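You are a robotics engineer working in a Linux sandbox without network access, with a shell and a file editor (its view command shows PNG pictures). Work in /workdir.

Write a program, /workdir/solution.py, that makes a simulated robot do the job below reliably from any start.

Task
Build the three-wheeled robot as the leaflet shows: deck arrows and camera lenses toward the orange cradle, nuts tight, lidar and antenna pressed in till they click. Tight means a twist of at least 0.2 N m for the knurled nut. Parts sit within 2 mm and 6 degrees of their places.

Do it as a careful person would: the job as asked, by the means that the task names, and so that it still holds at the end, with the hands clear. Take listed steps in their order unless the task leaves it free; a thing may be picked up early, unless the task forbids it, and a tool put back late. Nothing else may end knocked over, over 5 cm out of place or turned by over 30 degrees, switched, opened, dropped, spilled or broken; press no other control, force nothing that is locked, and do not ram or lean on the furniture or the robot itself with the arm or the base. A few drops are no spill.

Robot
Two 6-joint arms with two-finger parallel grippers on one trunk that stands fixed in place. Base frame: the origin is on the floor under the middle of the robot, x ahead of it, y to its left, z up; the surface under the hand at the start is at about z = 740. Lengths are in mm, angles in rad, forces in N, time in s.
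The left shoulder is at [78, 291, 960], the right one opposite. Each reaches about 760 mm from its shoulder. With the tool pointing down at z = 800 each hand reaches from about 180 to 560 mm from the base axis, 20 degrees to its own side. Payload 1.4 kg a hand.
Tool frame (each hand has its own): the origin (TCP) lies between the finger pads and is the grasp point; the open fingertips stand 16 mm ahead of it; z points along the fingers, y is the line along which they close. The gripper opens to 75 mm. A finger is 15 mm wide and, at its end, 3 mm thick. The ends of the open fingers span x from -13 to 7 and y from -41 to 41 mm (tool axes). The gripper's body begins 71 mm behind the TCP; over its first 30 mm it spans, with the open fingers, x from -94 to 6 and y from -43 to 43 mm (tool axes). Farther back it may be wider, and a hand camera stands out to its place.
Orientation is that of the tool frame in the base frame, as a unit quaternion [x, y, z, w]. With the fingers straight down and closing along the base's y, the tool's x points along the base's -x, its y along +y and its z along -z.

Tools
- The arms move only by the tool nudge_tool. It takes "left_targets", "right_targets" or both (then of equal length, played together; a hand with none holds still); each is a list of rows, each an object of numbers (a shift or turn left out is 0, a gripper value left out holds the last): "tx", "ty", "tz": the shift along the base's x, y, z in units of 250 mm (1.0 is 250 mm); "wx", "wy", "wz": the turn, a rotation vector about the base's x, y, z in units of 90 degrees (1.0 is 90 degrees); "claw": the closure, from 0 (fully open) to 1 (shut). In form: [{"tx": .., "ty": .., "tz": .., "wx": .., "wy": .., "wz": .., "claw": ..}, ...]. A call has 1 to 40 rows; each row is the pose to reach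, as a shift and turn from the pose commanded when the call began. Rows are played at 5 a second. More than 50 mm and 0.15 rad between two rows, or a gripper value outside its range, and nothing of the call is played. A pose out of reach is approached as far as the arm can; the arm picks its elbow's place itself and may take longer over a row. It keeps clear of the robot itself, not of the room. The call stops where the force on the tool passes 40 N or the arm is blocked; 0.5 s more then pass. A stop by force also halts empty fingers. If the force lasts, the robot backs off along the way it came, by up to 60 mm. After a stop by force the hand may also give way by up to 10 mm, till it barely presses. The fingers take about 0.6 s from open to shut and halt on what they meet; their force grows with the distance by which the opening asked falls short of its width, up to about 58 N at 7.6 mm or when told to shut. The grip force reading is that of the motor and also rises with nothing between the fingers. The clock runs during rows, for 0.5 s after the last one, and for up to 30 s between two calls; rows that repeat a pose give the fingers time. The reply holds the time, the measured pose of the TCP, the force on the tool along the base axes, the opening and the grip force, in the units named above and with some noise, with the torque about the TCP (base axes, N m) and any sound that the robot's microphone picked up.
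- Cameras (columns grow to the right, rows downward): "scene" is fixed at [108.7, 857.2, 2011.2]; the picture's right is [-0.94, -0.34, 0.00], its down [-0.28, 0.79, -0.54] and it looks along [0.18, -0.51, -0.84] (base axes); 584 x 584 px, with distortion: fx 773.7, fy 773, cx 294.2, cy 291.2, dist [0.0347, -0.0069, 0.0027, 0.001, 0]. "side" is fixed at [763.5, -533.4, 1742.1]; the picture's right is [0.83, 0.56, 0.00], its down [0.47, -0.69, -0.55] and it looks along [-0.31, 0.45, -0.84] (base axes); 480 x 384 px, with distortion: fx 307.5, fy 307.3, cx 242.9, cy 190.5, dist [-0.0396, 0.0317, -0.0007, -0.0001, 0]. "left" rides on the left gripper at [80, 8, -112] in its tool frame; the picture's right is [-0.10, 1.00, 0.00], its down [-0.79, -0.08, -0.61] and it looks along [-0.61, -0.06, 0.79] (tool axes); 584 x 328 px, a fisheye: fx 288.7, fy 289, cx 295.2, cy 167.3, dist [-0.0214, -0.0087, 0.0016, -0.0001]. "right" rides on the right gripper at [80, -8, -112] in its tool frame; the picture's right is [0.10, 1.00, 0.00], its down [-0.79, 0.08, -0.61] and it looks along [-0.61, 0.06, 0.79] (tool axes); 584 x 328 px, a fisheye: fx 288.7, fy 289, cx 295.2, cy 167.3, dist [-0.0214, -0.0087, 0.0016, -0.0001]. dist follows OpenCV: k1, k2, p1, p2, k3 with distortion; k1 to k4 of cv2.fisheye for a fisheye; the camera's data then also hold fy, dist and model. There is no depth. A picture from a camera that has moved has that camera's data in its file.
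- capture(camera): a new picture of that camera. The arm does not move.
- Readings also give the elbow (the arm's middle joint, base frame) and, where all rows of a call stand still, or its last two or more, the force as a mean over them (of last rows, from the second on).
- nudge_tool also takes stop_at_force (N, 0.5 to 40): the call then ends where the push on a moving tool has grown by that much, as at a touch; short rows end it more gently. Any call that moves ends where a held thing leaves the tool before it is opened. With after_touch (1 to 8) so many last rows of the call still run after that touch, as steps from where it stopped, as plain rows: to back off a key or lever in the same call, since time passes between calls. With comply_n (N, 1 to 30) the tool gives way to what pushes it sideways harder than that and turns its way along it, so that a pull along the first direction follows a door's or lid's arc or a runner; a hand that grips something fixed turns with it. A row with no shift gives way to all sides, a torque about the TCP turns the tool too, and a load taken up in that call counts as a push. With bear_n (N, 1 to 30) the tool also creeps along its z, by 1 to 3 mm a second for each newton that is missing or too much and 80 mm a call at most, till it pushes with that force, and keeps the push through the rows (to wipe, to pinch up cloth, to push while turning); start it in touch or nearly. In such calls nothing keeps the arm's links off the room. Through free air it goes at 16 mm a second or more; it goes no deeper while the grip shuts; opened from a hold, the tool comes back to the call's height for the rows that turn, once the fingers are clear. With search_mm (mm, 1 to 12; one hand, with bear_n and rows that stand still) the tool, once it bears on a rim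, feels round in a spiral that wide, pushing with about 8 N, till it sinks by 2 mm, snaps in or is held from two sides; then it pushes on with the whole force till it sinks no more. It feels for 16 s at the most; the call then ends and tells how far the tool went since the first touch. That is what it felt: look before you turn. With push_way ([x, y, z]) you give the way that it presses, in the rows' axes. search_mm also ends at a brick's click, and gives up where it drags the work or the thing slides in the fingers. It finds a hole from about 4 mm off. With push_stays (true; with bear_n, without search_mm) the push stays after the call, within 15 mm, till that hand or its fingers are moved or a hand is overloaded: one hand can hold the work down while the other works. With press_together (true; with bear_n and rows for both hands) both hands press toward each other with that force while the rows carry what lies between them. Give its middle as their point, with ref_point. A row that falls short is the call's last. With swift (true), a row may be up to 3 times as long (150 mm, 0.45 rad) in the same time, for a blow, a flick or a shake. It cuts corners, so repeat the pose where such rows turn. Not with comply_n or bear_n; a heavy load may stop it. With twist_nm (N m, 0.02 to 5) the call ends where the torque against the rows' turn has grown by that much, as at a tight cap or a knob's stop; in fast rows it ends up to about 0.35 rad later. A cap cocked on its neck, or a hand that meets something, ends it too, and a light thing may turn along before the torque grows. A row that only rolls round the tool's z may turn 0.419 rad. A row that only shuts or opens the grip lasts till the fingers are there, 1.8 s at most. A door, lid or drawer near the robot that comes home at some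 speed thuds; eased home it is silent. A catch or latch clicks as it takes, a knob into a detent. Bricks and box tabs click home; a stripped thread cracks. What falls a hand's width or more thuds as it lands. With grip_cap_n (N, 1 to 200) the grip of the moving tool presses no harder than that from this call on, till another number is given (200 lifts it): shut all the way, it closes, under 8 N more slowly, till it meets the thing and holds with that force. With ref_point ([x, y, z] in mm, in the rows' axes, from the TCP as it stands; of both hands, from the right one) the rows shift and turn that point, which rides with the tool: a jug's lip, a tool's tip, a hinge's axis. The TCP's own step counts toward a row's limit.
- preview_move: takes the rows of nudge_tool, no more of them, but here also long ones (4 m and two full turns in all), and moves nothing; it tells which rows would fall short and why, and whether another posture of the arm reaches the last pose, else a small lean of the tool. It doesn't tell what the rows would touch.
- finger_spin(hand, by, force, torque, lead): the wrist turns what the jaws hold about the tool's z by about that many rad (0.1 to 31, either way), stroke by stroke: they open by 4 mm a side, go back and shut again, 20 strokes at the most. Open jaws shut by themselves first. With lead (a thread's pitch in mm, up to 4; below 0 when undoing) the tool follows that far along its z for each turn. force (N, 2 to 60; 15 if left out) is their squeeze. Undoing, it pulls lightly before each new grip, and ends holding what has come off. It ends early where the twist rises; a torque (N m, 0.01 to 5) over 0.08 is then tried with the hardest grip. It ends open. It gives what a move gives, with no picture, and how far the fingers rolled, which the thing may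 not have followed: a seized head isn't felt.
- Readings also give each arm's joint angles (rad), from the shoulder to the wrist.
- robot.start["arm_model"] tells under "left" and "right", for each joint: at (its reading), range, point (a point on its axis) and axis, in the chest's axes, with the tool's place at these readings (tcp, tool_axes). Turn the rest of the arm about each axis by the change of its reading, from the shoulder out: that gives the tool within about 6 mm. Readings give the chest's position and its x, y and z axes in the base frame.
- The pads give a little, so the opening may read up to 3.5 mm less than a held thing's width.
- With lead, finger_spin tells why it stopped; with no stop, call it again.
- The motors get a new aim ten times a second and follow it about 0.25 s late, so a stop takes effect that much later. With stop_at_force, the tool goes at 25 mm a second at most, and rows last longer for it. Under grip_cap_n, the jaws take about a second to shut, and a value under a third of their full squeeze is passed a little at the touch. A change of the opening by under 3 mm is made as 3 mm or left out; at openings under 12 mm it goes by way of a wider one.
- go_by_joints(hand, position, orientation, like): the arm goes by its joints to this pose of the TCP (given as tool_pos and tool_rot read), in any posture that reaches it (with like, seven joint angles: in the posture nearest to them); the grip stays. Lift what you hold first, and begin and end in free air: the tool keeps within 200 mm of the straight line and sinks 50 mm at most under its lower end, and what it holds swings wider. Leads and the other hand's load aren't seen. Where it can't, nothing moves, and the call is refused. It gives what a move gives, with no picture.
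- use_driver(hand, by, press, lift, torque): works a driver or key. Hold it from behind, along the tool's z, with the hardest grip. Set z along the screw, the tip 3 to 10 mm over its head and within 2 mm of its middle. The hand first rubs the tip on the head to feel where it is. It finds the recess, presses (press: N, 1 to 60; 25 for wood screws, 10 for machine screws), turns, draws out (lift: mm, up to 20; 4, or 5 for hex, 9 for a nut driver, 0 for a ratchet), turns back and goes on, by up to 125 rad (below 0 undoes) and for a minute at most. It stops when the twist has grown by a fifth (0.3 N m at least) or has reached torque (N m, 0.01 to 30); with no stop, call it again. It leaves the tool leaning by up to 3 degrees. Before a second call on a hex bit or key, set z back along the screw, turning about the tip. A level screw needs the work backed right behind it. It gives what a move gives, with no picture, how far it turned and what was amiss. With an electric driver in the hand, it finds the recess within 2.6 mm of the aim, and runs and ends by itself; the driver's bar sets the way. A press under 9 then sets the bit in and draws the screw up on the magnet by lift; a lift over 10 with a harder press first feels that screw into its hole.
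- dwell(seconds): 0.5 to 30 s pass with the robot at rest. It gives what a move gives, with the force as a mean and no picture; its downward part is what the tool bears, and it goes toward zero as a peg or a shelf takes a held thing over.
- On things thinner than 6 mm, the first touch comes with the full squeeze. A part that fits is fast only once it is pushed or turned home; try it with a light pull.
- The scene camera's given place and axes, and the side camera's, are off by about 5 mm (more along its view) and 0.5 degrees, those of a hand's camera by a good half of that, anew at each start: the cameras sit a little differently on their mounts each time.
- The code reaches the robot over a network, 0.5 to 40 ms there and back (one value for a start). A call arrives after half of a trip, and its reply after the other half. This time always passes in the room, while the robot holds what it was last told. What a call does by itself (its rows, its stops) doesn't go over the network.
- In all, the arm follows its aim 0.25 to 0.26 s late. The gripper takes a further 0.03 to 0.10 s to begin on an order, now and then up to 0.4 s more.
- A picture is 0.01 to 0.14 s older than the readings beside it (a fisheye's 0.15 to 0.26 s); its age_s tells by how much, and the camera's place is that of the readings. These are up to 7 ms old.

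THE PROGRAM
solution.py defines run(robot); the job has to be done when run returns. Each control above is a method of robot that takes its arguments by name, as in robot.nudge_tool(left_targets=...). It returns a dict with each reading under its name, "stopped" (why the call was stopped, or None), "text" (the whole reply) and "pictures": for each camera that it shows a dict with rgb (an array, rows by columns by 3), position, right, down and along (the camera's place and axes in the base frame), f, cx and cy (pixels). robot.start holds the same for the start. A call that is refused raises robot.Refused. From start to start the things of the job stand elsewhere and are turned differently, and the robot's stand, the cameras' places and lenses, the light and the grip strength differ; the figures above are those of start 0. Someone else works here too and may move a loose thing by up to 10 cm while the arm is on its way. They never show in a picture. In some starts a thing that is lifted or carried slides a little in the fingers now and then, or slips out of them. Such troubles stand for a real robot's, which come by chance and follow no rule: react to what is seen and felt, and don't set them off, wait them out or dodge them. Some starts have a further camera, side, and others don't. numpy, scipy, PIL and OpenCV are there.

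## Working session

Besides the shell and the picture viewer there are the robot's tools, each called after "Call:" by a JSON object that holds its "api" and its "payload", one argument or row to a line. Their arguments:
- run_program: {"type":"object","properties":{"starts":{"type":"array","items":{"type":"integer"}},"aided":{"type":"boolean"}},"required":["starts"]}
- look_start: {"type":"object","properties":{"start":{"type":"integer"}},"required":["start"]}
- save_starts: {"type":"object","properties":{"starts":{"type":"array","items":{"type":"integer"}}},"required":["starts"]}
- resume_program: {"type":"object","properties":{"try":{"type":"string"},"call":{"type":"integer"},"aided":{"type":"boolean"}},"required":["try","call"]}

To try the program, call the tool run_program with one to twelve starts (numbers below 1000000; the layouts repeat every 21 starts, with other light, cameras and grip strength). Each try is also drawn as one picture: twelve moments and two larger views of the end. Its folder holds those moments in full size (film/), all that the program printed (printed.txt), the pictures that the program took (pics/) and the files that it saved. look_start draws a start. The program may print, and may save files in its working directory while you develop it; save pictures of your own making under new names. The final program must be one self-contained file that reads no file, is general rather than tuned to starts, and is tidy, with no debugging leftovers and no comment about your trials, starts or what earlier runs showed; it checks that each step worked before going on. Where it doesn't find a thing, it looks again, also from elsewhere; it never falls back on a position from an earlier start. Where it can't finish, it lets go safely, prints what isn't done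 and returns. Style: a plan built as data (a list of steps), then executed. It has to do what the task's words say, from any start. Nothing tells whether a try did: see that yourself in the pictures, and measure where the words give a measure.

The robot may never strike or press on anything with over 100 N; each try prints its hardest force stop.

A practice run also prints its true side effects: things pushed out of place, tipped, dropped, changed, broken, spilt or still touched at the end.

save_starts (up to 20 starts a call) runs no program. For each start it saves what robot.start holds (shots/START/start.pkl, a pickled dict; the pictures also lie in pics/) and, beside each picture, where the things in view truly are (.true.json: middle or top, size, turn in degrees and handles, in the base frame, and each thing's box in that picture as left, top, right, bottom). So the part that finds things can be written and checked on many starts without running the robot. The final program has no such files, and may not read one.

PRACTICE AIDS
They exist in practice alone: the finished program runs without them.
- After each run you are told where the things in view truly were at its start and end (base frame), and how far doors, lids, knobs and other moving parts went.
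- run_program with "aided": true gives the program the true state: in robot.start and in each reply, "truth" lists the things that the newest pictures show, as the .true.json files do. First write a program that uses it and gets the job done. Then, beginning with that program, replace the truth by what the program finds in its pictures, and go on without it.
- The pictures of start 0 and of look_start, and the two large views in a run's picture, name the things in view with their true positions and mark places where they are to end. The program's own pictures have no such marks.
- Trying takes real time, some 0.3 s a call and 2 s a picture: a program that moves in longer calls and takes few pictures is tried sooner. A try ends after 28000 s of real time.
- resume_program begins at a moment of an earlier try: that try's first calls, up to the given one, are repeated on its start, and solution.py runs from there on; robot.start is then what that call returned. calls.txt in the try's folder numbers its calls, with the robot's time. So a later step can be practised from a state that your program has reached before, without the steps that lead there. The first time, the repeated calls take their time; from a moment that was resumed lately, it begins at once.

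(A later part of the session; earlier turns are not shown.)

View /workdir/tmp/a.png

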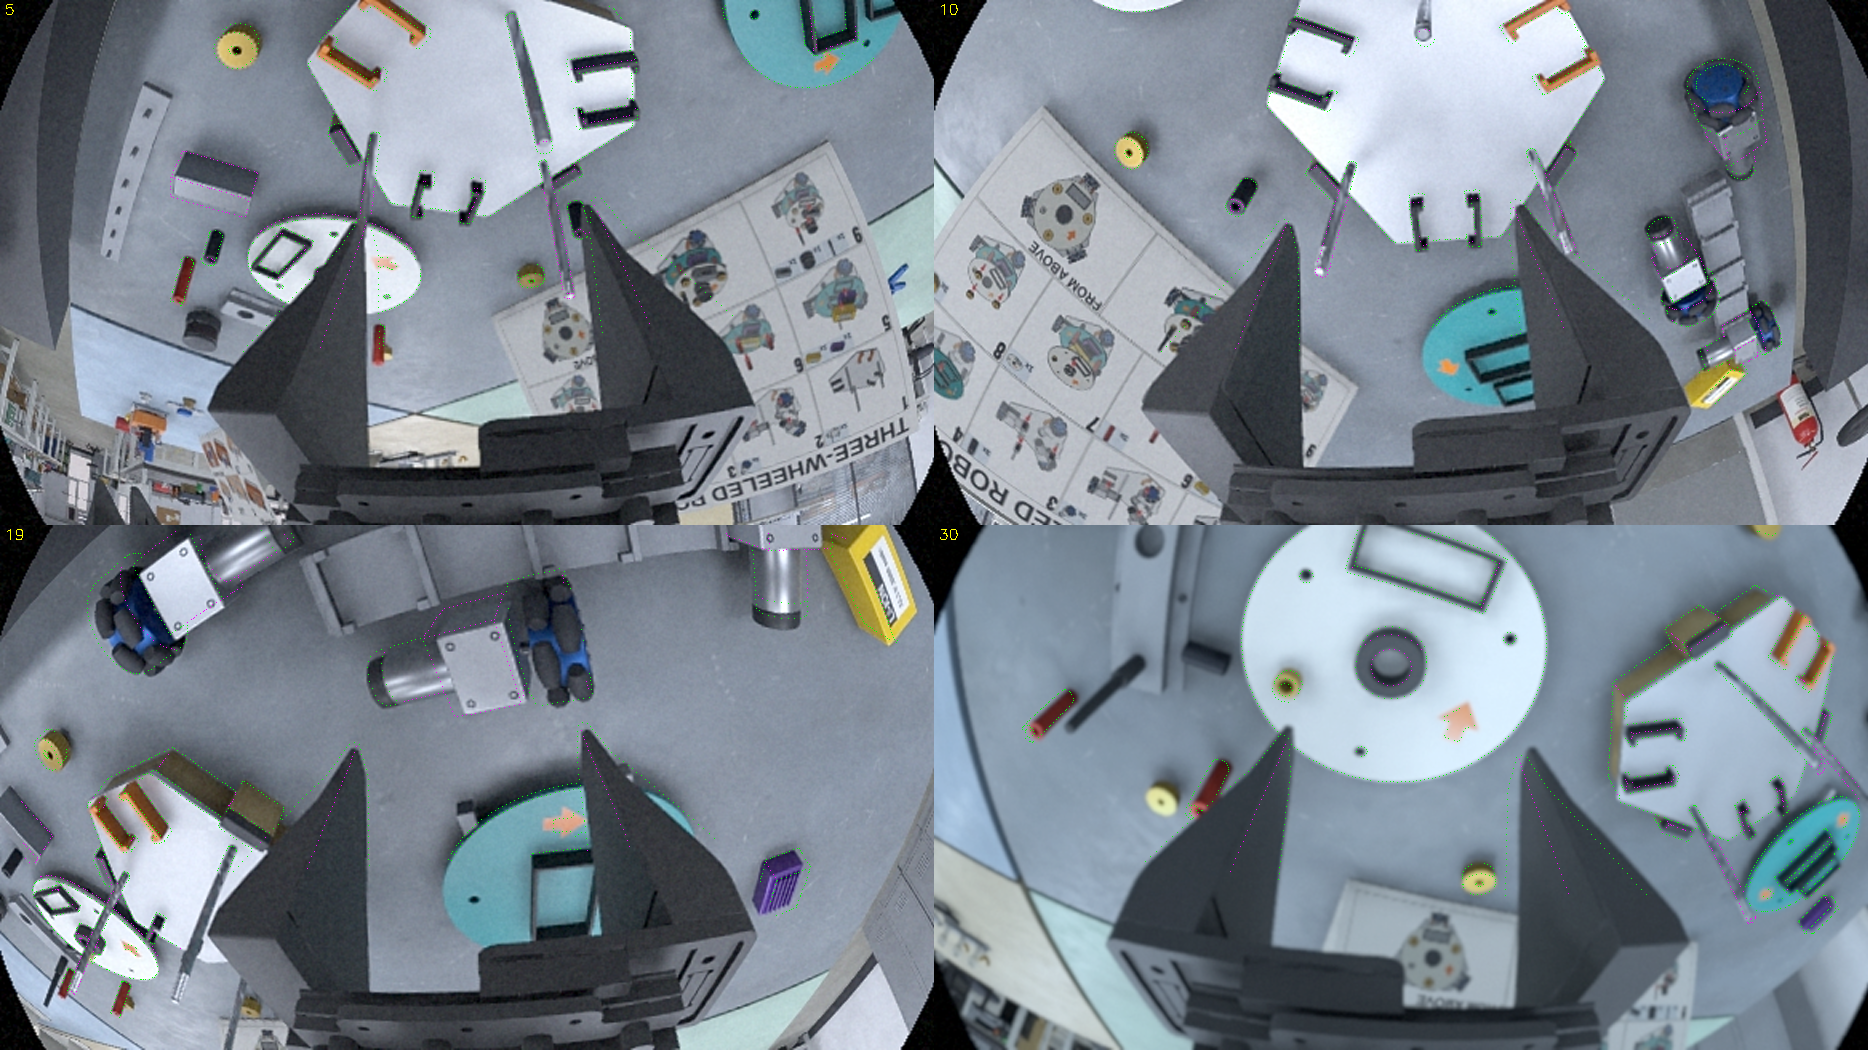

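```bash
cd /workdir; ls -la . src dev tmp runs; wc -l src/* dev/*
```

```text
.:
total 52
drwxr-xr-x 10 agent agent 4096 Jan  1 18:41 .
drwxr-xr-x 22 root  root  4096 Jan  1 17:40 ..
drwx------  3 agent agent 4096 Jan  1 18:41 .config
drwxr-xr-x  2 agent agent 4096 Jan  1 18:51 dev
drwxr-xr-x  2 agent agent 4096 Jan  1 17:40 pics
drwxr-xr-x  6 agent agent 4096 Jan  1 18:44 runs
drwxr-xr-x 42 agent agent 4096 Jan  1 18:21 shots
-rw-r--r--  1 agent agent 5858 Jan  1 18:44 solution.py
drwxr-xr-x  2 agent agent 4096 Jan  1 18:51 src
drwxr-xr-x  3 agent agent 4096 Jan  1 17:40 start0
drwxr-xr-x  2 agent agent 4096 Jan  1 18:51 tmp

dev:
total 32
drwxr-xr-x  2 agent agent 4096 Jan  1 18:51 .
drwxr-xr-x 10 agent agent 4096 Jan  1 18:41 ..
-rw-r--r--  1 agent agent 2343 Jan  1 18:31 base.py
-rw-r--r--  1 agent agent 2146 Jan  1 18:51 devvis.py
-rw-r--r--  1 agent agent 4285 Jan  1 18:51 dims.py
-rw-r--r--  1 agent agent 4556 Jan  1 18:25 explore_lib.py

runs:
total 24
drwxr-xr-x  6 agent agent 4096 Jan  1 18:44 .
drwxr-xr-x 10 agent agent 4096 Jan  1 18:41 ..
drwxr-xr-x  3 agent agent 4096 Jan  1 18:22 003_start21
drwxr-xr-x  4 agent agent 4096 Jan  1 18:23 004_start0
drwxr-xr-x  4 agent agent 4096 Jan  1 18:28 005_start12
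drwxr-xr-x  4 agent agent 4096 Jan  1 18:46 006_start9

src:
total 44
drwxr-xr-x  2 agent agent  4096 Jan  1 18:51 .
drwxr-xr-x 10 agent agent  4096 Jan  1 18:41 ..
-rw-r--r--  1 agent agent  5608 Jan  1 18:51 a_math.py
-rw-r--r--  1 agent agent  6064 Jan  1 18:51 b_shapes.py
-rw-r--r--  1 agent agent 20147 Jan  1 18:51 d_vision.py

tmp:
total 18796
drwxr-xr-x  2 agent agent    4096 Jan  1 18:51 .
drwxr-xr-x 10 agent agent    4096 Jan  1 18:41 ..
-rw-r--r--  1 agent agent 2901176 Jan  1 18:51 a.png
-rw-r--r--  1 agent agent 1778596 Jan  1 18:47 b.png
-rw-r--r--  1 agent agent    1581 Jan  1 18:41 ba.py
-rw-r--r--  1 agent agent  391154 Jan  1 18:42 ba005.pkl
-rw-r--r--  1 agent agent    1551 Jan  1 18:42 ba2.py
-rw-r--r--  1 agent agent    1427 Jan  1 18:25 e1.py
-rw-r--r--  1 agent agent    1302 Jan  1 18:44 e2.py
-rw-r--r--  1 agent agent     912 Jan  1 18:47 g.py
-rw-r--r--  1 agent agent    1100 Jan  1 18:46 j.py
-rw-r--r--  1 agent agent    1120 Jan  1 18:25 k.py
-rw-r--r--  1 agent agent 2750154 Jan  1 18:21 m0.png
-rw-r--r--  1 agent agent 2984360 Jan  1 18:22 m1.png
-rw-r--r--  1 agent agent 2956049 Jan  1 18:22 m2.png
-rw-r--r--  1 agent agent 2932350 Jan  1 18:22 m3.png
-rw-r--r--  1 agent agent 2465474 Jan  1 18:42 match005.pkl
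-rw-r--r--  1 agent agent     597 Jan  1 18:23 mm.py
-rw-r--r--  1 agent agent     639 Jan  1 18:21 mont.py
-rw-r--r--  1 agent agent     550 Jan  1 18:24 o.py
-rw-r--r--  1 agent agent     518 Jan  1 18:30 o2.py
-rw-r--r--  1 agent agent     842 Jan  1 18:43 o3.py
-rw-r--r--  1 agent agent    1299 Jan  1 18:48 o4.py
-rw-r--r--  1 agent agent     959 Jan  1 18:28 show.py
-rw-r--r--  1 agent agent     958 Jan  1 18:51 t1.py
-rw-r--r--  1 agent agent     654 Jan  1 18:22 tr.py
  150 src/a_math.py
  110 src/b_shapes.py
  386 src/d_vision.py
   46 dev/base.py
   34 dev/devvis.py
   37 dev/dims.py
   81 dev/explore_lib.py
  844 total
```

```bash
cd /workdir; cat src/a_math.py src/b_shapes.py
```

```text
"""Builds the three-wheeled robot of the leaflet with two soft arms.

Every part has a model of convex solids. Fitting these models to the edges in the pictures tells where
the parts are and, in the same filter, how far the arms truly are from their readings. A planner picks
hand and grasp so that both the pick and the seat can be reached, by way of the bench where need be.
PLAN lists the leaflet's steps; each is checked by eye and by feel before the next one begins.
Lengths are in mm, angles in rad unless a name or a call says degrees.
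"""
import itertools
from dataclasses import dataclass

import cv2
import numpy as np
from numpy import radians
from numpy.linalg import norm
from scipy.spatial import ConvexHull
from scipy.spatial.transform import Rotation

BENCH = 740.0
UP = np.array([0.0, 0.0, 1.0])
HANDS = ("left", "right")


# ---------------------------------------------------------------- poses

def pose(rotation=np.eye(3), at=(0, 0, 0)):
    rotation, at = np.asarray(rotation, float), np.asarray(at, float)
    out = np.zeros(np.broadcast_shapes(rotation.shape[:-2], at.shape[:-1]) + (4, 4))
    out[..., :3, :3], out[..., :3, 3], out[..., 3, 3] = rotation, at, 1
    return out


def turn(axis, angle):
    """The pose (or poses) turned about x, y or z."""
    angle = np.asarray(angle, float)
    i, j = {"x": (1, 2), "y": (2, 0), "z": (0, 1)}[axis]
    out = np.tile(np.eye(4), angle.shape + (1, 1))
    out[..., i, i] = out[..., j, j] = np.cos(angle)
    out[..., j, i], out[..., i, j] = np.sin(angle), -np.sin(angle)
    return out


def shift(x=0.0, y=0.0, z=0.0):
    return pose(at=np.stack(np.broadcast_arrays(x, y, z), -1))


def inverse(frame):
    back = np.swapaxes(frame[..., :3, :3], -1, -2)
    return pose(back, -(back @ frame[..., :3, 3:])[..., 0])


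def carry(frame, points):
    """Points of a frame (or of each of several) in the frame's parent."""
    return np.asarray(points, float) @ np.swapaxes(frame[..., :3, :3], -1, -2) + (
        frame[..., None, :3, 3] if frame.ndim > 2 else frame[:3, 3])


def spin(vector):
    return Rotation.from_rotvec(vector).as_matrix()


def twisted(frame, twist):
    """The frame shifted by twist[:3] and turned about its own origin by twist[3:], in its parent's axes."""
    return pose(spin(twist[3:]) @ frame[:3, :3], frame[:3, 3] + twist[:3])


def twist_between(start, end):
    return np.r_[end[:3, 3] - start[:3, 3], Rotation.from_matrix(end[:3, :3] @ start[:3, :3].T).as_rotvec()]


def twist_at(offset):
    """Takes a twist to a point that lies at this offset from the twist's own."""
    out = np.eye(6)
    out[:3, 3:] = np.cross(np.eye(3), offset).T
    return out


def twist_axes(frame):
    return np.kron(np.eye(2), frame[:3, :3])


def unit(vectors):
    return vectors / np.maximum(norm(vectors, axis=-1, keepdims=True), 1e-12)


def spread(*sigmas):
    """Covariance of a pose from its spread in x, y, z (mm) and about x, y, z (degrees)."""
    return np.diag(np.r_[sigmas[:3], radians(sigmas[3:])] ** 2)


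# ---------------------------------------------------------------- arm geometry

SIDE = {"left": -1, "right": 1}
JOINT_LOW = np.array([-2.55, -1.535, 0.035, -1.535, -1.535, -2.059])
JOINT_HIGH = np.array([2.55, 2.059, 3.054, 1.535, 1.535, 2.059])
LINKS = np.array([(0, 0, 0), (20, 0, 0), (0, 0, 264), (-60, 0, 245), (0, 0, 74), (0, 0, 0), (44, 0, 166.3)], float)
JOINT_AXES = "zyyyxz"


def arm_base(hand):
    return np.array([60.0, -300.0 * SIDE[hand], 960.0])


def arm_frames(hand, joints):
    """The frames of the six joints and of the tool."""
    frame, frames = pose(at=arm_base(hand)), []
    for k, axis in enumerate(JOINT_AXES):
        frame = frame @ pose(at=LINKS[k]) @ turn(axis, joints[..., k])
        frames.append(frame)
    return frames + [frame @ pose(at=LINKS[6])]


def tool_at(hand, joints):
    return arm_frames(hand, joints)[-1]


def jacobian(hand, joints, point):
    frames = arm_frames(hand, joints)
    axes = np.array([frame[:3, "xyz".index(axis)] for frame, axis in zip(frames, JOINT_AXES)])
    levers = point - np.array([frame[:3, 3] for frame in frames[:6]])
    return np.vstack([np.cross(axes, levers).T, axes.T])


def joints_for(hand, tool):
    """Joint angles for tool poses; nan where the arm is too short."""
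    wrist = tool[..., :3, 3] - tool[..., :3, :3] @ LINKS[6] - arm_base(hand)
    heading = np.arctan2(wrist[..., 1], wrist[..., 0])
    m = turn("z", -heading) @ tool
    pitch = np.arctan2(m[..., 0, 2], m[..., 2, 2]) % (2 * np.pi)
    out = np.hypot(wrist[..., 0], wrist[..., 1]) - LINKS[1, 0] - LINKS[4, 2] * np.sin(pitch)
    high = wrist[..., 2] - LINKS[4, 2] * np.cos(pitch)
    upper, fore = norm(LINKS[2]), norm(LINKS[3])
    cosine = (out ** 2 + high ** 2 - upper ** 2 - fore ** 2) / (2 * upper * fore)
    bend = np.arccos(np.where(abs(cosine) <= 1, cosine, np.nan))
    shoulder = np.arctan2(out, high) - np.arctan2(fore * np.sin(bend), upper + fore * np.cos(bend))
    elbow = bend + np.arctan2(-LINKS[3, 0], LINKS[3, 2])
    return np.stack([heading, shoulder, elbow, pitch - shoulder - elbow,
                     -np.arcsin(np.clip(m[..., 1, 2], -1, 1)), np.arctan2(m[..., 1, 0], m[..., 1, 1])], -1)


def gravity_load(hand, joints):
    """Roughly the arm's own weight on each joint, N m."""
    frames = arm_frames(hand, joints)
    masses = [(1, 1.4, (0, 0, 132)), (2, 1.0, (-45, 0, 125)), (3, 0.45, (45, 0, 65)), (5, 0.9, (3, 0, 50))]
    load = np.zeros(6)
    for link, mass, middle in masses:
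        load[:link + 1] -= 0.00981 * mass * jacobian(hand, joints, carry(frames[link], middle))[2, :link + 1]
    return load


# ---------------------------------------------------------------- shapes

# Colour seen from above with the bench as (1, 1, 1), and how much its brightness varies.
MATERIALS = {
    "unknown": ((1.0, 1.0, 1.0), 0.8), "bench": ((1.0, 1.0, 1.0), 0.22), "fixture": ((1.15, 1.15, 1.15), 0.3),
    "black": ((0.33, 0.33, 0.33), 0.12), "dark": ((0.48, 0.48, 0.48), 0.18), "hole": ((0.45, 0.45, 0.45), 0.35),
    "gripper": ((0.33, 0.33, 0.33), 0.12), "steel": ((0.95, 0.95, 0.95), 0.45), "alloy": ((1.4, 1.4, 1.4), 0.45),
    "plate": ((1.7, 1.7, 1.7), 0.3), "white": ((1.9, 1.88, 1.8), 0.2), "wood": ((1.35, 1.0, 0.5), 0.3),
    "teal": ((0.45, 1.15, 1.1), 0.2), "orange": ((1.9, 0.95, 0.3), 0.3), "red": ((1.6, 0.42, 0.33), 0.25),
    "brass": ((1.5, 1.2, 0.45), 0.35), "yellow": ((1.85, 1.5, 0.25), 0.3), "purple": ((0.6, 0.27, 0.95), 0.2),
    "blue": ((0.2, 0.45, 1.0), 0.25),
}
MATERIAL_NAMES = list(MATERIALS)
TO_TONES = np.array([[1 / 3, 1 / 3, 1 / 3], [0.6, -0.6, 0], [0.3, 0.3, -0.6]]).T
MATERIAL_TONES = np.array([colour for colour, _ in MATERIALS.values()]) @ TO_TONES
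MATERIAL_SPREAD = np.array([varies for _, varies in MATERIALS.values()])


def prism(outline, bottom, top, material):
    return np.array([(x, y, z) for z in (bottom, top) for x, y in outline], float), material


def box(xs, ys, zs, material):
    return prism(list(itertools.product(xs, ys)), *zs, material)


def cylinder(radius, bottom, top, material, at=(0, 0), top_radius=None, sides=24):
    angles = np.arange(sides) * 2 * np.pi / sides
    ring = np.c_[np.cos(angles), np.sin(angles), 0 * angles] * 2 / (1 + np.cos(np.pi / sides))
    return np.vstack([ring * radius + (*at, bottom), ring * (top_radius or radius) + (*at, top)]), material


def moved(frame, solids):
    return [(carry(frame, points), material) for points, material in solids]


def threefold(solids):
    return [solid for k in range(3) for solid in moved(turn("z", k * 2 * np.pi / 3), solids)]


def rim(middle, half_x, half_y, wall, bottom, top):
    """A rectangular frame, given by its inner half sizes."""
    x0, x1, y = middle - half_x, middle + half_x, half_y + wall
    return [box(xs, ys, (bottom, top), "black") for xs, ys in (
        ((x0 - wall, x0), (-y, y)), ((x1, x1 + wall), (-y, y)),
        ((x0 - wall, x1 + wall), (half_y, y)), ((x0 - wall, x1 + wall), (-y, -half_y)))]


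class Shape:
    """Convex solids, with points along their edges and over their faces."""

    def __init__(self, solids, step=2.0):
        self.solids = solids
        self.corners = np.vstack([points for points, _ in solids])
        self.middle = (self.corners.min(0) + self.corners.max(0)) / 2
        self.radius = norm(self.corners - self.middle, axis=1).max()
        planes, edges, faces, first = [], [], [], 0
        for points, material in solids:
            hull = ConvexHull(points)
            face = np.argmax(abs(hull.equations[:, None] - hull.equations).max(2) < 1e-4, axis=1)
            planes.append(hull.equations[np.unique(face)])
            for i, neighbours in enumerate(hull.neighbors):
                for j in neighbours[(neighbours > i) & (face[neighbours] != face[i])]:
                    a, b = np.intersect1d(hull.simplices[i], hull.simplices[j])
                    count = max(1, int(norm(points[a] - points[b]) / step))
                    edges += [(first + a, first + b, (k + 0.5) / count, *hull.equations[i, :3], *hull.equations[j, :3])
                              for k in range(count)]
                faces.append((points[hull.simplices[i]], hull.equations[i, :3], MATERIAL_NAMES.index(material)))
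            first += len(points)
        self.planes = np.vstack(planes)
        self.starts = np.cumsum([0] + [len(p) for p in planes[:-1]])
        self.plane_solid = np.repeat(np.arange(len(planes)), [len(p) for p in planes])
        self.materials = np.array([MATERIAL_NAMES.index(material) for _, material in solids])
        edges = np.array(edges)
        self.edge_ends, self.edge_part = edges[:, :2].astype(int), edges[:, 2:3]
        a, b = self.corners[self.edge_ends.T]
        self.edge_points, self.edge_ways = a + (b - a) * self.edge_part, unit(b - a)
        self.edge_faces = edges[:, 3:6], edges[:, 6:9]
        self.edge_round = (edges[:, 3:6] * edges[:, 6:9]).sum(1) > 0.85
        self._cover(faces)

    def _cover(self, faces, count=6000):
        corners, normals, materials = (np.array(column) for column in zip(*faces))
        areas = norm(np.cross(corners[:, 1] - corners[:, 0], corners[:, 2] - corners[:, 0]), axis=1) / 2
        random = np.random.default_rng(0)
        face = random.choice(len(areas), count, p=areas / areas.sum())
        points = (corners[face] * random.dirichlet((1, 1, 1), count)[..., None]).sum(1)
        outer = self.distance(points + 0.3 * normals[face]) > 0
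        self.skin, self.skin_normals = points[outer], normals[face][outer]
        self.skin_materials, self.skin_area = materials[face][outer], areas.sum() * outer.mean()

    def distance(self, points):
        """Distance from the surface, negative inside (too small off corners)."""
        heights = points @ self.planes[:, :3].T + self.planes[:, 3]
        return np.maximum.reduceat(heights, self.starts, axis=1).min(1)

    def hit(self, origin, ways):
        """Depth (inf for a miss), material and normal at which rays from one point meet the shape."""
        heights = (self.planes[:, :3] @ origin + self.planes[:, 3]).astype(np.float32)
        slopes = (ways @ self.planes[:, :3].T).astype(np.float32) + np.float32(1e-12)
        depths = -heights / slopes
        entries = np.where(slopes < 0, depths, -np.inf)
        enter = np.maximum.reduceat(entries, self.starts, axis=1)
        leave = np.minimum.reduceat(np.where(slopes < 0, np.inf, depths), self.starts, axis=1)
        enter = np.where((enter < leave) & (enter > 0), enter, np.inf)
        solid = enter.argmin(1)
        plane = np.where(self.plane_solid == solid[:, None], entries, -np.inf).argmax(1)
        return enter.min(1), self.materials[solid], self.planes[plane, :3]
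```

```bash
cd /workdir; cat src/d_vision.py dev/devvis.py
```

```text
# ---------------------------------------------------------------- pictures

class Picture:
    """One picture with its lens. Its tones are brightness and two colour differences, the bench being (1, 0, 0)."""

    def __init__(self, camera, data):
        self.camera, self.rgb = camera, np.asarray(data["rgb"])
        self.focal = np.array([data["f"], data.get("fy", data["f"])])
        self.centre = np.array([data["cx"], data["cy"]])
        self.fisheye = data.get("model") == "fisheye"
        self.dist = np.asarray(data.get("dist", np.zeros(5)), float)
        u, _, v = np.linalg.svd(np.array([data["right"], data["down"], data["along"]], float).T)
        self.read_pose = pose(u @ v, data["position"])
        self.size = np.array(self.rgb.shape[1::-1])
        self.tones = self.posture = None

    def balance(self, bench_colour):
        self.tones = (cv2.GaussianBlur(self.rgb.astype(np.float32), (0, 0), 0.6) / bench_colour @ TO_TONES
                      ).astype(np.float32)

    def pixels(self, points):
        """Pixels of points that are given in the camera's frame."""
        k = self.dist
        if self.fisheye:
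            off = np.hypot(points[..., 0], points[..., 1]) + 1e-9
            angle = np.minimum(np.arctan2(off, points[..., 2]), 1.4)
            flat = points[..., :2] * (angle * np.polyval([*k[3::-1], 1], angle ** 2) / off)[..., None]
        else:
            x, y = (np.clip(points[..., i] / np.maximum(points[..., 2], 1e-3), -1.3, 1.3) for i in (0, 1))
            r2 = x * x + y * y
            gain = np.polyval([k[4], k[1], k[0], 1], r2)
            flat = np.stack([x * gain + 2 * k[2] * x * y + k[3] * (r2 + 2 * x * x),
                             y * gain + k[2] * (r2 + 2 * y * y) + 2 * k[3] * x * y], -1)
        return flat * self.focal + self.centre

    def rays(self, pixels):
        matrix = np.array([[self.focal[0], 0, self.centre[0]], [0, self.focal[1], self.centre[1]], [0, 0, 1]])
        undo = cv2.fisheye.undistortPoints if self.fisheye else cv2.undistortPoints
        flat = undo(np.ascontiguousarray(pixels, float).reshape(-1, 1, 2), matrix, self.dist)[:, 0]
        return unit(np.c_[flat, np.ones(len(flat))])

    def shows(self, pixels, border=3):
        inside = ((pixels > border) & (pixels < self.size - 1 - border)).all(-1)
        return inside & (norm((pixels - self.centre) / self.focal, axis=-1) < 0.98) if self.fisheye else inside


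def sample(image, pixels):
    """The image's values at a two-dimensional array of pixels."""
    pixels = np.asarray(pixels, np.float32)
    return cv2.remap(image, pixels[..., 0], pixels[..., 1], cv2.INTER_LINEAR, borderMode=cv2.BORDER_REPLICATE)


# ---------------------------------------------------------------- what is known, and how well

class Belief:
    """A Kalman filter over named blocks of six numbers, each a pose or a plain vector."""

    def __init__(self):
        self.values, self.slots, self.cov = {}, {}, np.zeros((0, 0))

    def span(self, name):
        return slice(6 * self.slots[name], 6 * self.slots[name] + 6)

    def put(self, name, value, cov, follows=None):
        """(Re)defines a block whose error is noise of this covariance plus a linear map of other blocks' errors."""
        if name not in self.slots:
            self.slots[name] = min(set(range(len(self.slots) + 1)) - set(self.slots.values()))
            self.cov = np.pad(self.cov, (0, max(0, 6 * self.slots[name] + 6 - len(self.cov))))
        mapping = self.matrix(follows or {})
        cross, span = mapping @ self.cov, self.span(name)
        self.cov[span], self.cov[:, span] = cross, cross.T
        self.cov[span, span] = cross @ mapping.T + cov
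        self.values[name] = value

    def loosen(self, name, cov):
        self.cov[self.span(name), self.span(name)] += cov

    def drop(self, name):
        self.slots.pop(name, None)
        self.values.pop(name, None)

    def matrix(self, parts):
        out = np.zeros((6, len(self.cov)))
        for name, part in parts.items():
            out[:, self.span(name)] += part
        return out

    def stepped(self, values, step):
        return {name: twisted(value, step[self.span(name)]) if value.ndim == 2 else value + step[self.span(name)]
                for name, value in values.items()}


@dataclass(eq=False)
class Body:
    """A rigid thing. Its pose is a block of the belief, in the base frame or in that of the hand that holds it."""
    kind: str
    shape: Shape
    hand: str = None
    seated: bool = False


@dataclass
class Posture:
    """An arm as it was read, and the factors by which the blocks of its error model turn its joints."""
    hand: str
    joints: np.ndarray
    tool: np.ndarray
    factors: dict


@dataclass
class Edges:
    """Points on a body's visible edges, with the edges found across each of them in a picture."""
    index: np.ndarray
    pixels: np.ndarray
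    normals: np.ndarray
    slopes: np.ndarray
    steps: np.ndarray
    filters: np.ndarray
    trust: np.ndarray
    offsets: np.ndarray = None
    scores: np.ndarray = None


class Sight:
    """Keeps the belief about arms, cameras and bodies, and corrects it from pictures."""

    def __init__(self):
        self.belief, self.bodies, self.postures, self.openings = Belief(), [], {}, {}
        self.bench_colours, self.bench_area = {}, np.array([[300.0, -450], [750, 450]])
        self.random = np.random.default_rng(1)
        self.fingers = {}
        for hand in HANDS:
            for block, degrees in JOINT_ERRORS.items():
                self.belief.put((hand, block), np.zeros(6), np.diag(radians(degrees) ** 2))
            self.belief.put((hand, "mount"), np.eye(4), spread(2.5, 2.5, 2.5, 0.35, 0.35, 0.35))
            self.fingers[hand] = [Body(kind, SHAPES[kind], hand) for kind in ("finger+", "finger-", "palm")]

    # ---- arms and cameras

    def read(self, hand, joints, tool, opening):
        """Takes in an arm's readings. The part of its error that follows no rule fades as its joints move."""
        old = self.postures.get(hand)
        play = np.zeros(6)
        if old:
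            travel = joints - old.joints
            travel *= abs(travel) > 0.0015
            play = np.clip(old.factors[hand, "play"] + travel / 0.004, -1, 1)
            keep = np.exp(-abs(travel) / 0.25 - norm(travel) / 1.0 - 0.05 * (travel != 0))
            block = hand, "rest"
            self.belief.put(block, self.belief.values[block] * keep,
                            np.diag(radians(JOINT_ERRORS["rest"]) ** 2 * (1 - keep ** 2)), {block: np.diag(keep)})
        self.postures[hand] = Posture(hand, joints, tool, self.factors(hand, joints, play))
        self.openings[hand] = opening
        for body, side in zip(self.fingers[hand], (0.5, -0.5, 0)):
            self.belief.put(body, shift(y=side * opening), spread(0.1, 0.3, 0.1, 0.02, 0.02, 0.02))

    @staticmethod
    def factors(hand, joints, play):
        return {(hand, "zero"): np.ones(6), (hand, "sag"): gravity_load(hand, joints),
                (hand, "play"): play, (hand, "rest"): np.ones(6)}

    def joint_error(self, factors):
        return sum(self.belief.values[block] * factor for block, factor in factors.items())

    def take(self, camera, data):
        picture = Picture(camera, data)
        if camera in HANDS:
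            now = self.postures[camera]
            rest = camera, "rest"
            self.belief.put(picture, self.belief.values[rest], np.diag(radians([0.02] * 6) ** 2), {rest: np.eye(6)})
            factors = {picture if block == rest else block: factor for block, factor in now.factors.items()}
            picture.posture = Posture(camera, now.joints, picture.read_pose, factors)
            picture.fingers = [(body.shape, inverse(picture.read_pose) @ now.tool @ self.belief.values[body])
                               for body in self.fingers[camera]]
        elif camera not in self.belief.values:
            self.belief.put(camera, np.eye(4), spread(5, 5, 8, 0.5, 0.5, 0.5))
        picture.balance(self.bench_colour(picture))
        return picture

    def bench_colour(self, picture):
        pixels = np.stack(np.meshgrid(*(np.arange(6, n, 12) for n in picture.size)), -1).reshape(-1, 2)
        pixels = pixels[picture.shows(pixels)]
        _, material, _ = self.cast(picture, picture.rays(pixels))
        colours = picture.rgb[pixels[:, 1], pixels[:, 0]][material == MATERIAL_NAMES.index("bench")].astype(float)
        if len(colours) > 40:
            level = colours.sum(1)
            middling = (level >= np.percentile(level, 35)) & (level <= np.percentile(level, 70))
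            self.bench_colours[picture.camera] = np.median(colours[middling], axis=0) + 1
        return self.bench_colours.get(picture.camera, np.full(3, 125.0))

    def true_frame(self, posture, local=np.eye(4)):
        """Where a frame that rides on the tool truly is, and how that depends on the blocks."""
        joints = posture.joints + self.joint_error(posture.factors)
        frame = tool_at(posture.hand, joints) @ inverse(tool_at(posture.hand, posture.joints)) @ posture.tool
        slopes = jacobian(posture.hand, joints, (frame @ local)[:3, 3])
        return frame, {block: slopes * factor for block, factor in posture.factors.items()}

    def linked(self, thing):
        """Pose of a body or of a picture's camera in the base frame, and its slopes by the blocks."""
        if isinstance(thing, Picture):
            block = (thing.camera, "mount") if thing.posture else thing.camera
            local = self.belief.values[block]
            parent, parts = self.true_frame(thing.posture, local) if thing.posture else (thing.read_pose, {})
        else:
            block, local = thing, self.belief.values[thing]
            parent, parts = self.true_frame(self.postures[thing.hand], local) if thing.hand else (np.eye(4), {})
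        return parent @ local, {**parts, block: twist_axes(parent)}

    def where(self, thing):
        return self.linked(thing)[0]

    def tool(self, hand):
        return self.true_frame(self.postures[hand])[0]

    def relation(self, body, other):
        """Matrix from the belief's error to the body's twist against another thing, about the body's origin."""
        (frame, parts), (other_frame, other_parts) = self.linked(body), self.linked(other)
        offset = frame[:3, 3] - other_frame[:3, 3]
        return self.belief.matrix(parts) - twist_at(offset) @ self.belief.matrix(other_parts)

    # ---- bodies

    def add(self, kind, frame, cov, follows=None):
        body = Body(kind, SHAPES[kind])
        self.bodies.append(body)
        self.belief.put(body, frame, cov, follows)
        return body

    def forget(self, thing):
        self.belief.drop(thing)
        if thing in self.bodies:
            self.bodies.remove(thing)

    def cast(self, picture, rays, skip=None):
        """Depth, material and normal that each ray of the picture should meet."""
        camera = self.where(picture)
        origin, ways = camera[:3, 3], rays @ camera[:3, :3].T
        depth = np.where(ways[:, 2] < -0.01, (BENCH - origin[2]) / np.minimum(ways[:, 2], -0.01), 1e5)
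        spot = origin[:2] + ways[:, :2] * depth[:, None]
        on_bench = ((spot > self.bench_area[0]) & (spot < self.bench_area[1])).all(1)
        material = np.where(on_bench, MATERIAL_NAMES.index("bench"), MATERIAL_NAMES.index("unknown"))
        normal = np.tile(UP, (len(rays), 1))
        scene = [(body.shape, self.where(body)) for body in self.bodies if body is not skip]
        if picture.posture:
            unmounted = camera @ inverse(self.belief.values[picture.camera, "mount"])
            scene += [(shape, unmounted @ local) for shape, local in picture.fingers]
        for shape, frame in scene:
            toward = carry(frame, shape.middle) - origin
            along = ways @ toward
            near = np.flatnonzero((toward @ toward - along ** 2 < shape.radius ** 2) & (along > -shape.radius))
            if len(near):
                far, stuff, facing = shape.hit(carry(inverse(frame), origin), ways[near] @ frame[:3, :3])
                closer = far < depth[near]
                near = near[closer]
                depth[near], material[near], normal[near] = far[closer], stuff[closer], facing[closer] @ frame[:3, :3].T
        return depth, material, normal

    # ---- fitting a body to a picture

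    def edges(self, picture, body, most=320):
        """The body's edges that the picture should show, with the step in tones that is expected across each."""
        shape, frame, camera = body.shape, self.where(body), self.where(picture)
        relative = inverse(camera) @ frame
        toward = shape.edge_points - inverse(relative)[:3, 3]
        front = [(faces * toward).sum(1) < 0 for faces in shape.edge_faces]
        index = np.flatnonzero(np.where(shape.edge_round, front[0] != front[1], front[0] | front[1]))
        points = carry(relative, shape.edge_points[index])
        pixels = picture.pixels(points)
        ways = picture.pixels(points + 0.2 * shape.edge_ways[index] @ relative[:3, :3].T) - pixels
        seen = np.flatnonzero(picture.shows(pixels) & (norm(ways, axis=1) * norm(points, axis=1) > 0.05 * picture.focal[0]))
        cells = np.c_[pixels[seen] // 2.5, np.arctan2(ways[seen, 1], ways[seen, 0]) % np.pi // 0.8]
        seen = seen[np.unique(cells, axis=0, return_index=True)[1]]
        seen = self.random.permutation(seen)[:3 * most]
        if len(seen):
            seen = seen[self.cast(picture, unit(points[seen]))[0] > norm(points[seen], axis=1) - 0.7][:int(1.4 * most)]
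        if len(seen) < 6:
            return None
        index, points, pixels = index[seen], points[seen], pixels[seen]
        normals = unit(ways[seen])[:, ::-1] * (1, -1)
        beside = pixels + np.array([-1.6, -0.3, 0.3, 1.6])[:, None, None] * normals
        depth, material, facing = (a.reshape(4, len(seen), *a.shape[1:]) for a in self.cast(picture, picture.rays(beside)))
        light = np.clip(0.62 + 0.38 * facing[..., 2], 0.45, 1)
        tones = MATERIAL_TONES[material] * light[..., None]
        steps = tones[2] - tones[1]
        varies = np.hypot(MATERIAL_SPREAD[material[1]], MATERIAL_SPREAD[material[2]])
        filters = steps / np.c_[varies, [0.12] * len(seen), [0.12] * len(seen)] ** 2
        trust = np.sqrt((filters * steps).sum(1))
        real = (material[1] != material[2]) | ((facing[1] * facing[2]).sum(1) < 0.8) | (abs(depth[1] - depth[2]) > 6)
        clutter = norm(tones[0] - tones[1], axis=1) + norm(tones[3] - tones[2], axis=1)
        usable = real & (clutter < 0.6 * norm(steps, axis=1) + 0.05)
        if body.kind.startswith("finger") or (picture.posture and body.hand != picture.camera):
            hidden = np.isin(material, [MATERIAL_NAMES.index("gripper")]).any(0)
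            usable &= hidden if body.kind.startswith("finger") else ~hidden
        gradient = np.stack([(picture.pixels(points + 0.1 * way) - pixels) * 10 for way in camera[:3, :3]], -1)
        gradient = (gradient * normals[..., None]).sum(1)
        slopes = np.c_[gradient, np.cross(carry(camera, points) - frame[:3, 3], gradient)]
        keep = np.flatnonzero(usable)[:most]
        if len(keep) < 6:
            return None
        return Edges(*(a[keep] for a in (index, pixels, normals, slopes, steps, filters, trust)))

    @staticmethod
    def search(picture, edges, reach):
        """Finds the likeliest few edges across each point."""
        offsets = np.arange(-reach - 1.5, reach + 1.6, 0.5)
        line = edges.pixels[:, None] + offsets[:, None] * edges.normals[:, None]
        along = (edges.normals[:, ::-1] * (1, -1))[:, None]
        profile = sum(sample(picture.tones, line + k * along) for k in (-1, 0, 1)) / 3
        change = profile[:, 4:] - profile[:, :-4]
        sure = edges.trust > 0.9
        expected = np.maximum((edges.filters * edges.steps).sum(1), 1e-6)
        response = np.where(sure[:, None], (change * edges.filters[:, None]).sum(2) / (0.5 * expected[:, None]),
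                            abs(change[..., 0]) / 0.2)
        before, middle, after = response[:, :-2], response[:, 1:-1], response[:, 2:]
        peak = (middle > before) & (middle >= after) & (middle > 0.12) & picture.shows(line[:, 3:-3], 1)
        exact = offsets[3:-3] + 0.25 * (after - before) / np.maximum(2 * middle - before - after, 1e-6)
        score = np.where(peak, np.tanh(1.6 * middle), 0)
        best = np.argsort(-score / (1 + (exact / (1.5 * reach)) ** 2), axis=1)[:, :3 if reach < 8 else 5]
        edges.offsets = np.clip(np.take_along_axis(exact, best, 1), -99, 99)
        edges.scores = np.take_along_axis(score, best, 1)

    def match(self, edges, mean, cov, reach):
        """The twist that best lays the edges on those found: information, its gradient and the share matched."""
        weight = np.clip(edges.trust / 2, 0.25, 1)
        weight *= min(1, EDGE_COUNT / weight.sum())
        root = np.linalg.cholesky(cov + spread(0.02, 0.02, 0.02, 0.01, 0.01, 0.01))
        slopes, offsets = edges.slopes @ root, edges.offsets - (edges.slopes @ mean)[:, None]

        def agree(guesses, width):
            misses = offsets - (guesses @ slopes.T)[..., None]
            fits = edges.scores / (1 + (misses / width) ** 2) ** 2
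            best = fits.argmax(-1)[..., None]
            fits, misses = (np.take_along_axis(a, best, -1)[..., 0] for a in (fits, misses))
            return fits * weight, misses, 2 * fits @ weight - (guesses ** 2).sum(1) / 2

        guesses = np.zeros((1, 6))
        if reach > 4:
            tried = self.random.normal(size=(40 * int(reach), 6))
            guesses = np.vstack([guesses, tried[np.argsort(-agree(tried, max(2, reach / 6))[2])[:int(reach)]]])
        for width in np.r_[np.geomspace(max(2.5, reach / 5), 1.3, 8), 1.3, 1.3]:
            fits, misses, _ = agree(guesses, width)
            fits = fits / (EDGE_NOISE * width / 1.3) ** 2
            guesses = guesses + np.linalg.solve(np.einsum("gn,ni,nj->gij", fits, slopes, slopes, optimize=True) + np.eye(6),
                                                ((fits * misses) @ slopes - guesses)[..., None])[..., 0]
        fits, misses, merit = agree(guesses, 1.3)
        best = merit.argmax()
        share = agree(guesses[best:best + 1], 2.0)[0].sum() / weight.sum()
        weighted = edges.slopes.T * fits[best] / EDGE_NOISE ** 2
        return weighted @ edges.slopes, weighted @ (misses[best] + edges.slopes @ (mean + root @ guesses[best])), share

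    def fit(self, picture, body, least=0.45):
        """Corrects the belief by the body's edges in the picture, if at least that share of them is found.

        Returns the share, or None where the picture shows too little of the body.
        """
        belief = self.belief
        prior, step = belief.values, np.zeros(len(belief.cov))
        for attempt in range(4):
            edges = self.edges(picture, body)
            if edges is None:
                belief.values = prior
                return None
            relation = self.relation(body, picture)
            cross = belief.cov @ relation.T
            cov, done = relation @ cross, relation @ step
            unsure = np.sqrt(np.percentile(((edges.slopes @ cov) * edges.slopes).sum(1), 80))
            reach = np.ceil(np.clip(2.8 * unsure + 2.5, 3, 45) if attempt == 0 else min(4 + unsure / 2, 8))
            self.search(picture, edges, reach)
            if attempt == 0:
                information, gradient, share = self.match(edges, np.zeros(6), cov, reach)
            else:
                information, gradient, share = self.match(edges, np.zeros(6), cov * min(1, 2 / unsure) ** 2, 4)
            gain = cross @ np.linalg.inv(np.eye(6) + information @ cov)
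            step = gain @ (gradient + information @ done)
            belief.values = belief.stepped(prior, step)
            if np.percentile(abs(edges.slopes @ (relation @ step - done)), 90) < 1.2:
                break
        if share < least:
            belief.values = prior
        else:
            belief.cov -= gain @ information @ cross.T
            belief.cov = (belief.cov + belief.cov.T) / 2
        return share


import sys,pickle,glob,json,time,os
sys.path.insert(0,'/workdir/dev')
for f in ('src/a_math.py','src/b_shapes.py','dev/dims.py'): exec(open('/workdir/'+f).read())
from base import runlog,pics,load,things,save
np.set_printoptions(precision=2,suppress=True,linewidth=200)
DIM=dict(D0)
if os.path.exists('/workdir/dev/dims.json'): DIM.update(json.load(open('/workdir/dev/dims.json')))
SHAPES={k:Shape(v) for k,v in models(DIM).items()}
JOINT_ERRORS={'zero':(.7,.7,.7,2,2,2),'sag':(0,.08,.12,.6,.6,0),'play':(.2,.2,.2,.3,.3,.3),'rest':(.2,.2,.2,.3,.3,.3)}
EDGE_COUNT,EDGE_NOISE=30,.45
exec(open('/workdir/src/d_vision.py').read())
def read(S,r):
    for h in HANDS:
        q=np.array(r[h+'_joint angles']); s=SIDE[h]; q=np.array([s*q[0],q[1],q[3],q[4],s*(q[5]-np.pi/2),s*q[6]])
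        S.read(h,q,pose(Rotation.from_quat(r[h+'_tool_rot']).as_matrix(),r[h+'_tool_pos']),r[h+'_gripper_width'])
def draw(S,pic,bodies,sc=2,label=''):
    im=cv2.resize((255*(pic.rgb/255.)**.75).astype(np.uint8),None,fx=sc,fy=sc,interpolation=cv2.INTER_CUBIC)
    for b in bodies:
        e=S.edges(pic,b,1500)
        if e is None: continue
        for p,t in zip(e.pixels,e.trust):
            x,y=np.round((p+.5)*sc-.5).astype(int); im[y:y+1+(sc>2),x:x+1+(sc>2)]=(0,255,0) if t>.9 else (255,0,255)
    cv2.putText(im,str(label),(4,14),0,.5,(255,255,0),1); return im
def sheet(ims,cols,path='/workdir/tmp/a.png'):
    H=max(i.shape[0] for i in ims);W=max(i.shape[1] for i in ims); m=np.zeros(((len(ims)+cols-1)//cols*H,cols*W,3),np.uint8)
    for k,i in enumerate(ims): m[k//cols*H:k//cols*H+i.shape[0],k%cols*W:k%cols*W+i.shape[1]]=i
    save(path,m)
def truthpose(t):
    n=t['name']; c=np.array(t['centre']); Y=turn('z',radians(t['yaw'])); P=pose(at=c)@Y
    if n=='drive unit': return 'drive',P@turn('y',-radians(t['tilt']))@shift(2.5)
    if 'spacer' in n: return n.split()[0],P@turn('y',radians(t['tilt']))
    if 'deck' in n: return n.split()[0],P@turn('z',-np.pi/2)@shift(z=-t['size'][2]/2)
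    k={'robot battery':'battery','robot computer':'computer','stereo camera':'stereo','knurled nut':'nut'}[n]
    return k,P@turn('z',-np.pi/2)@shift(z=-t['size'][2]/2)
```

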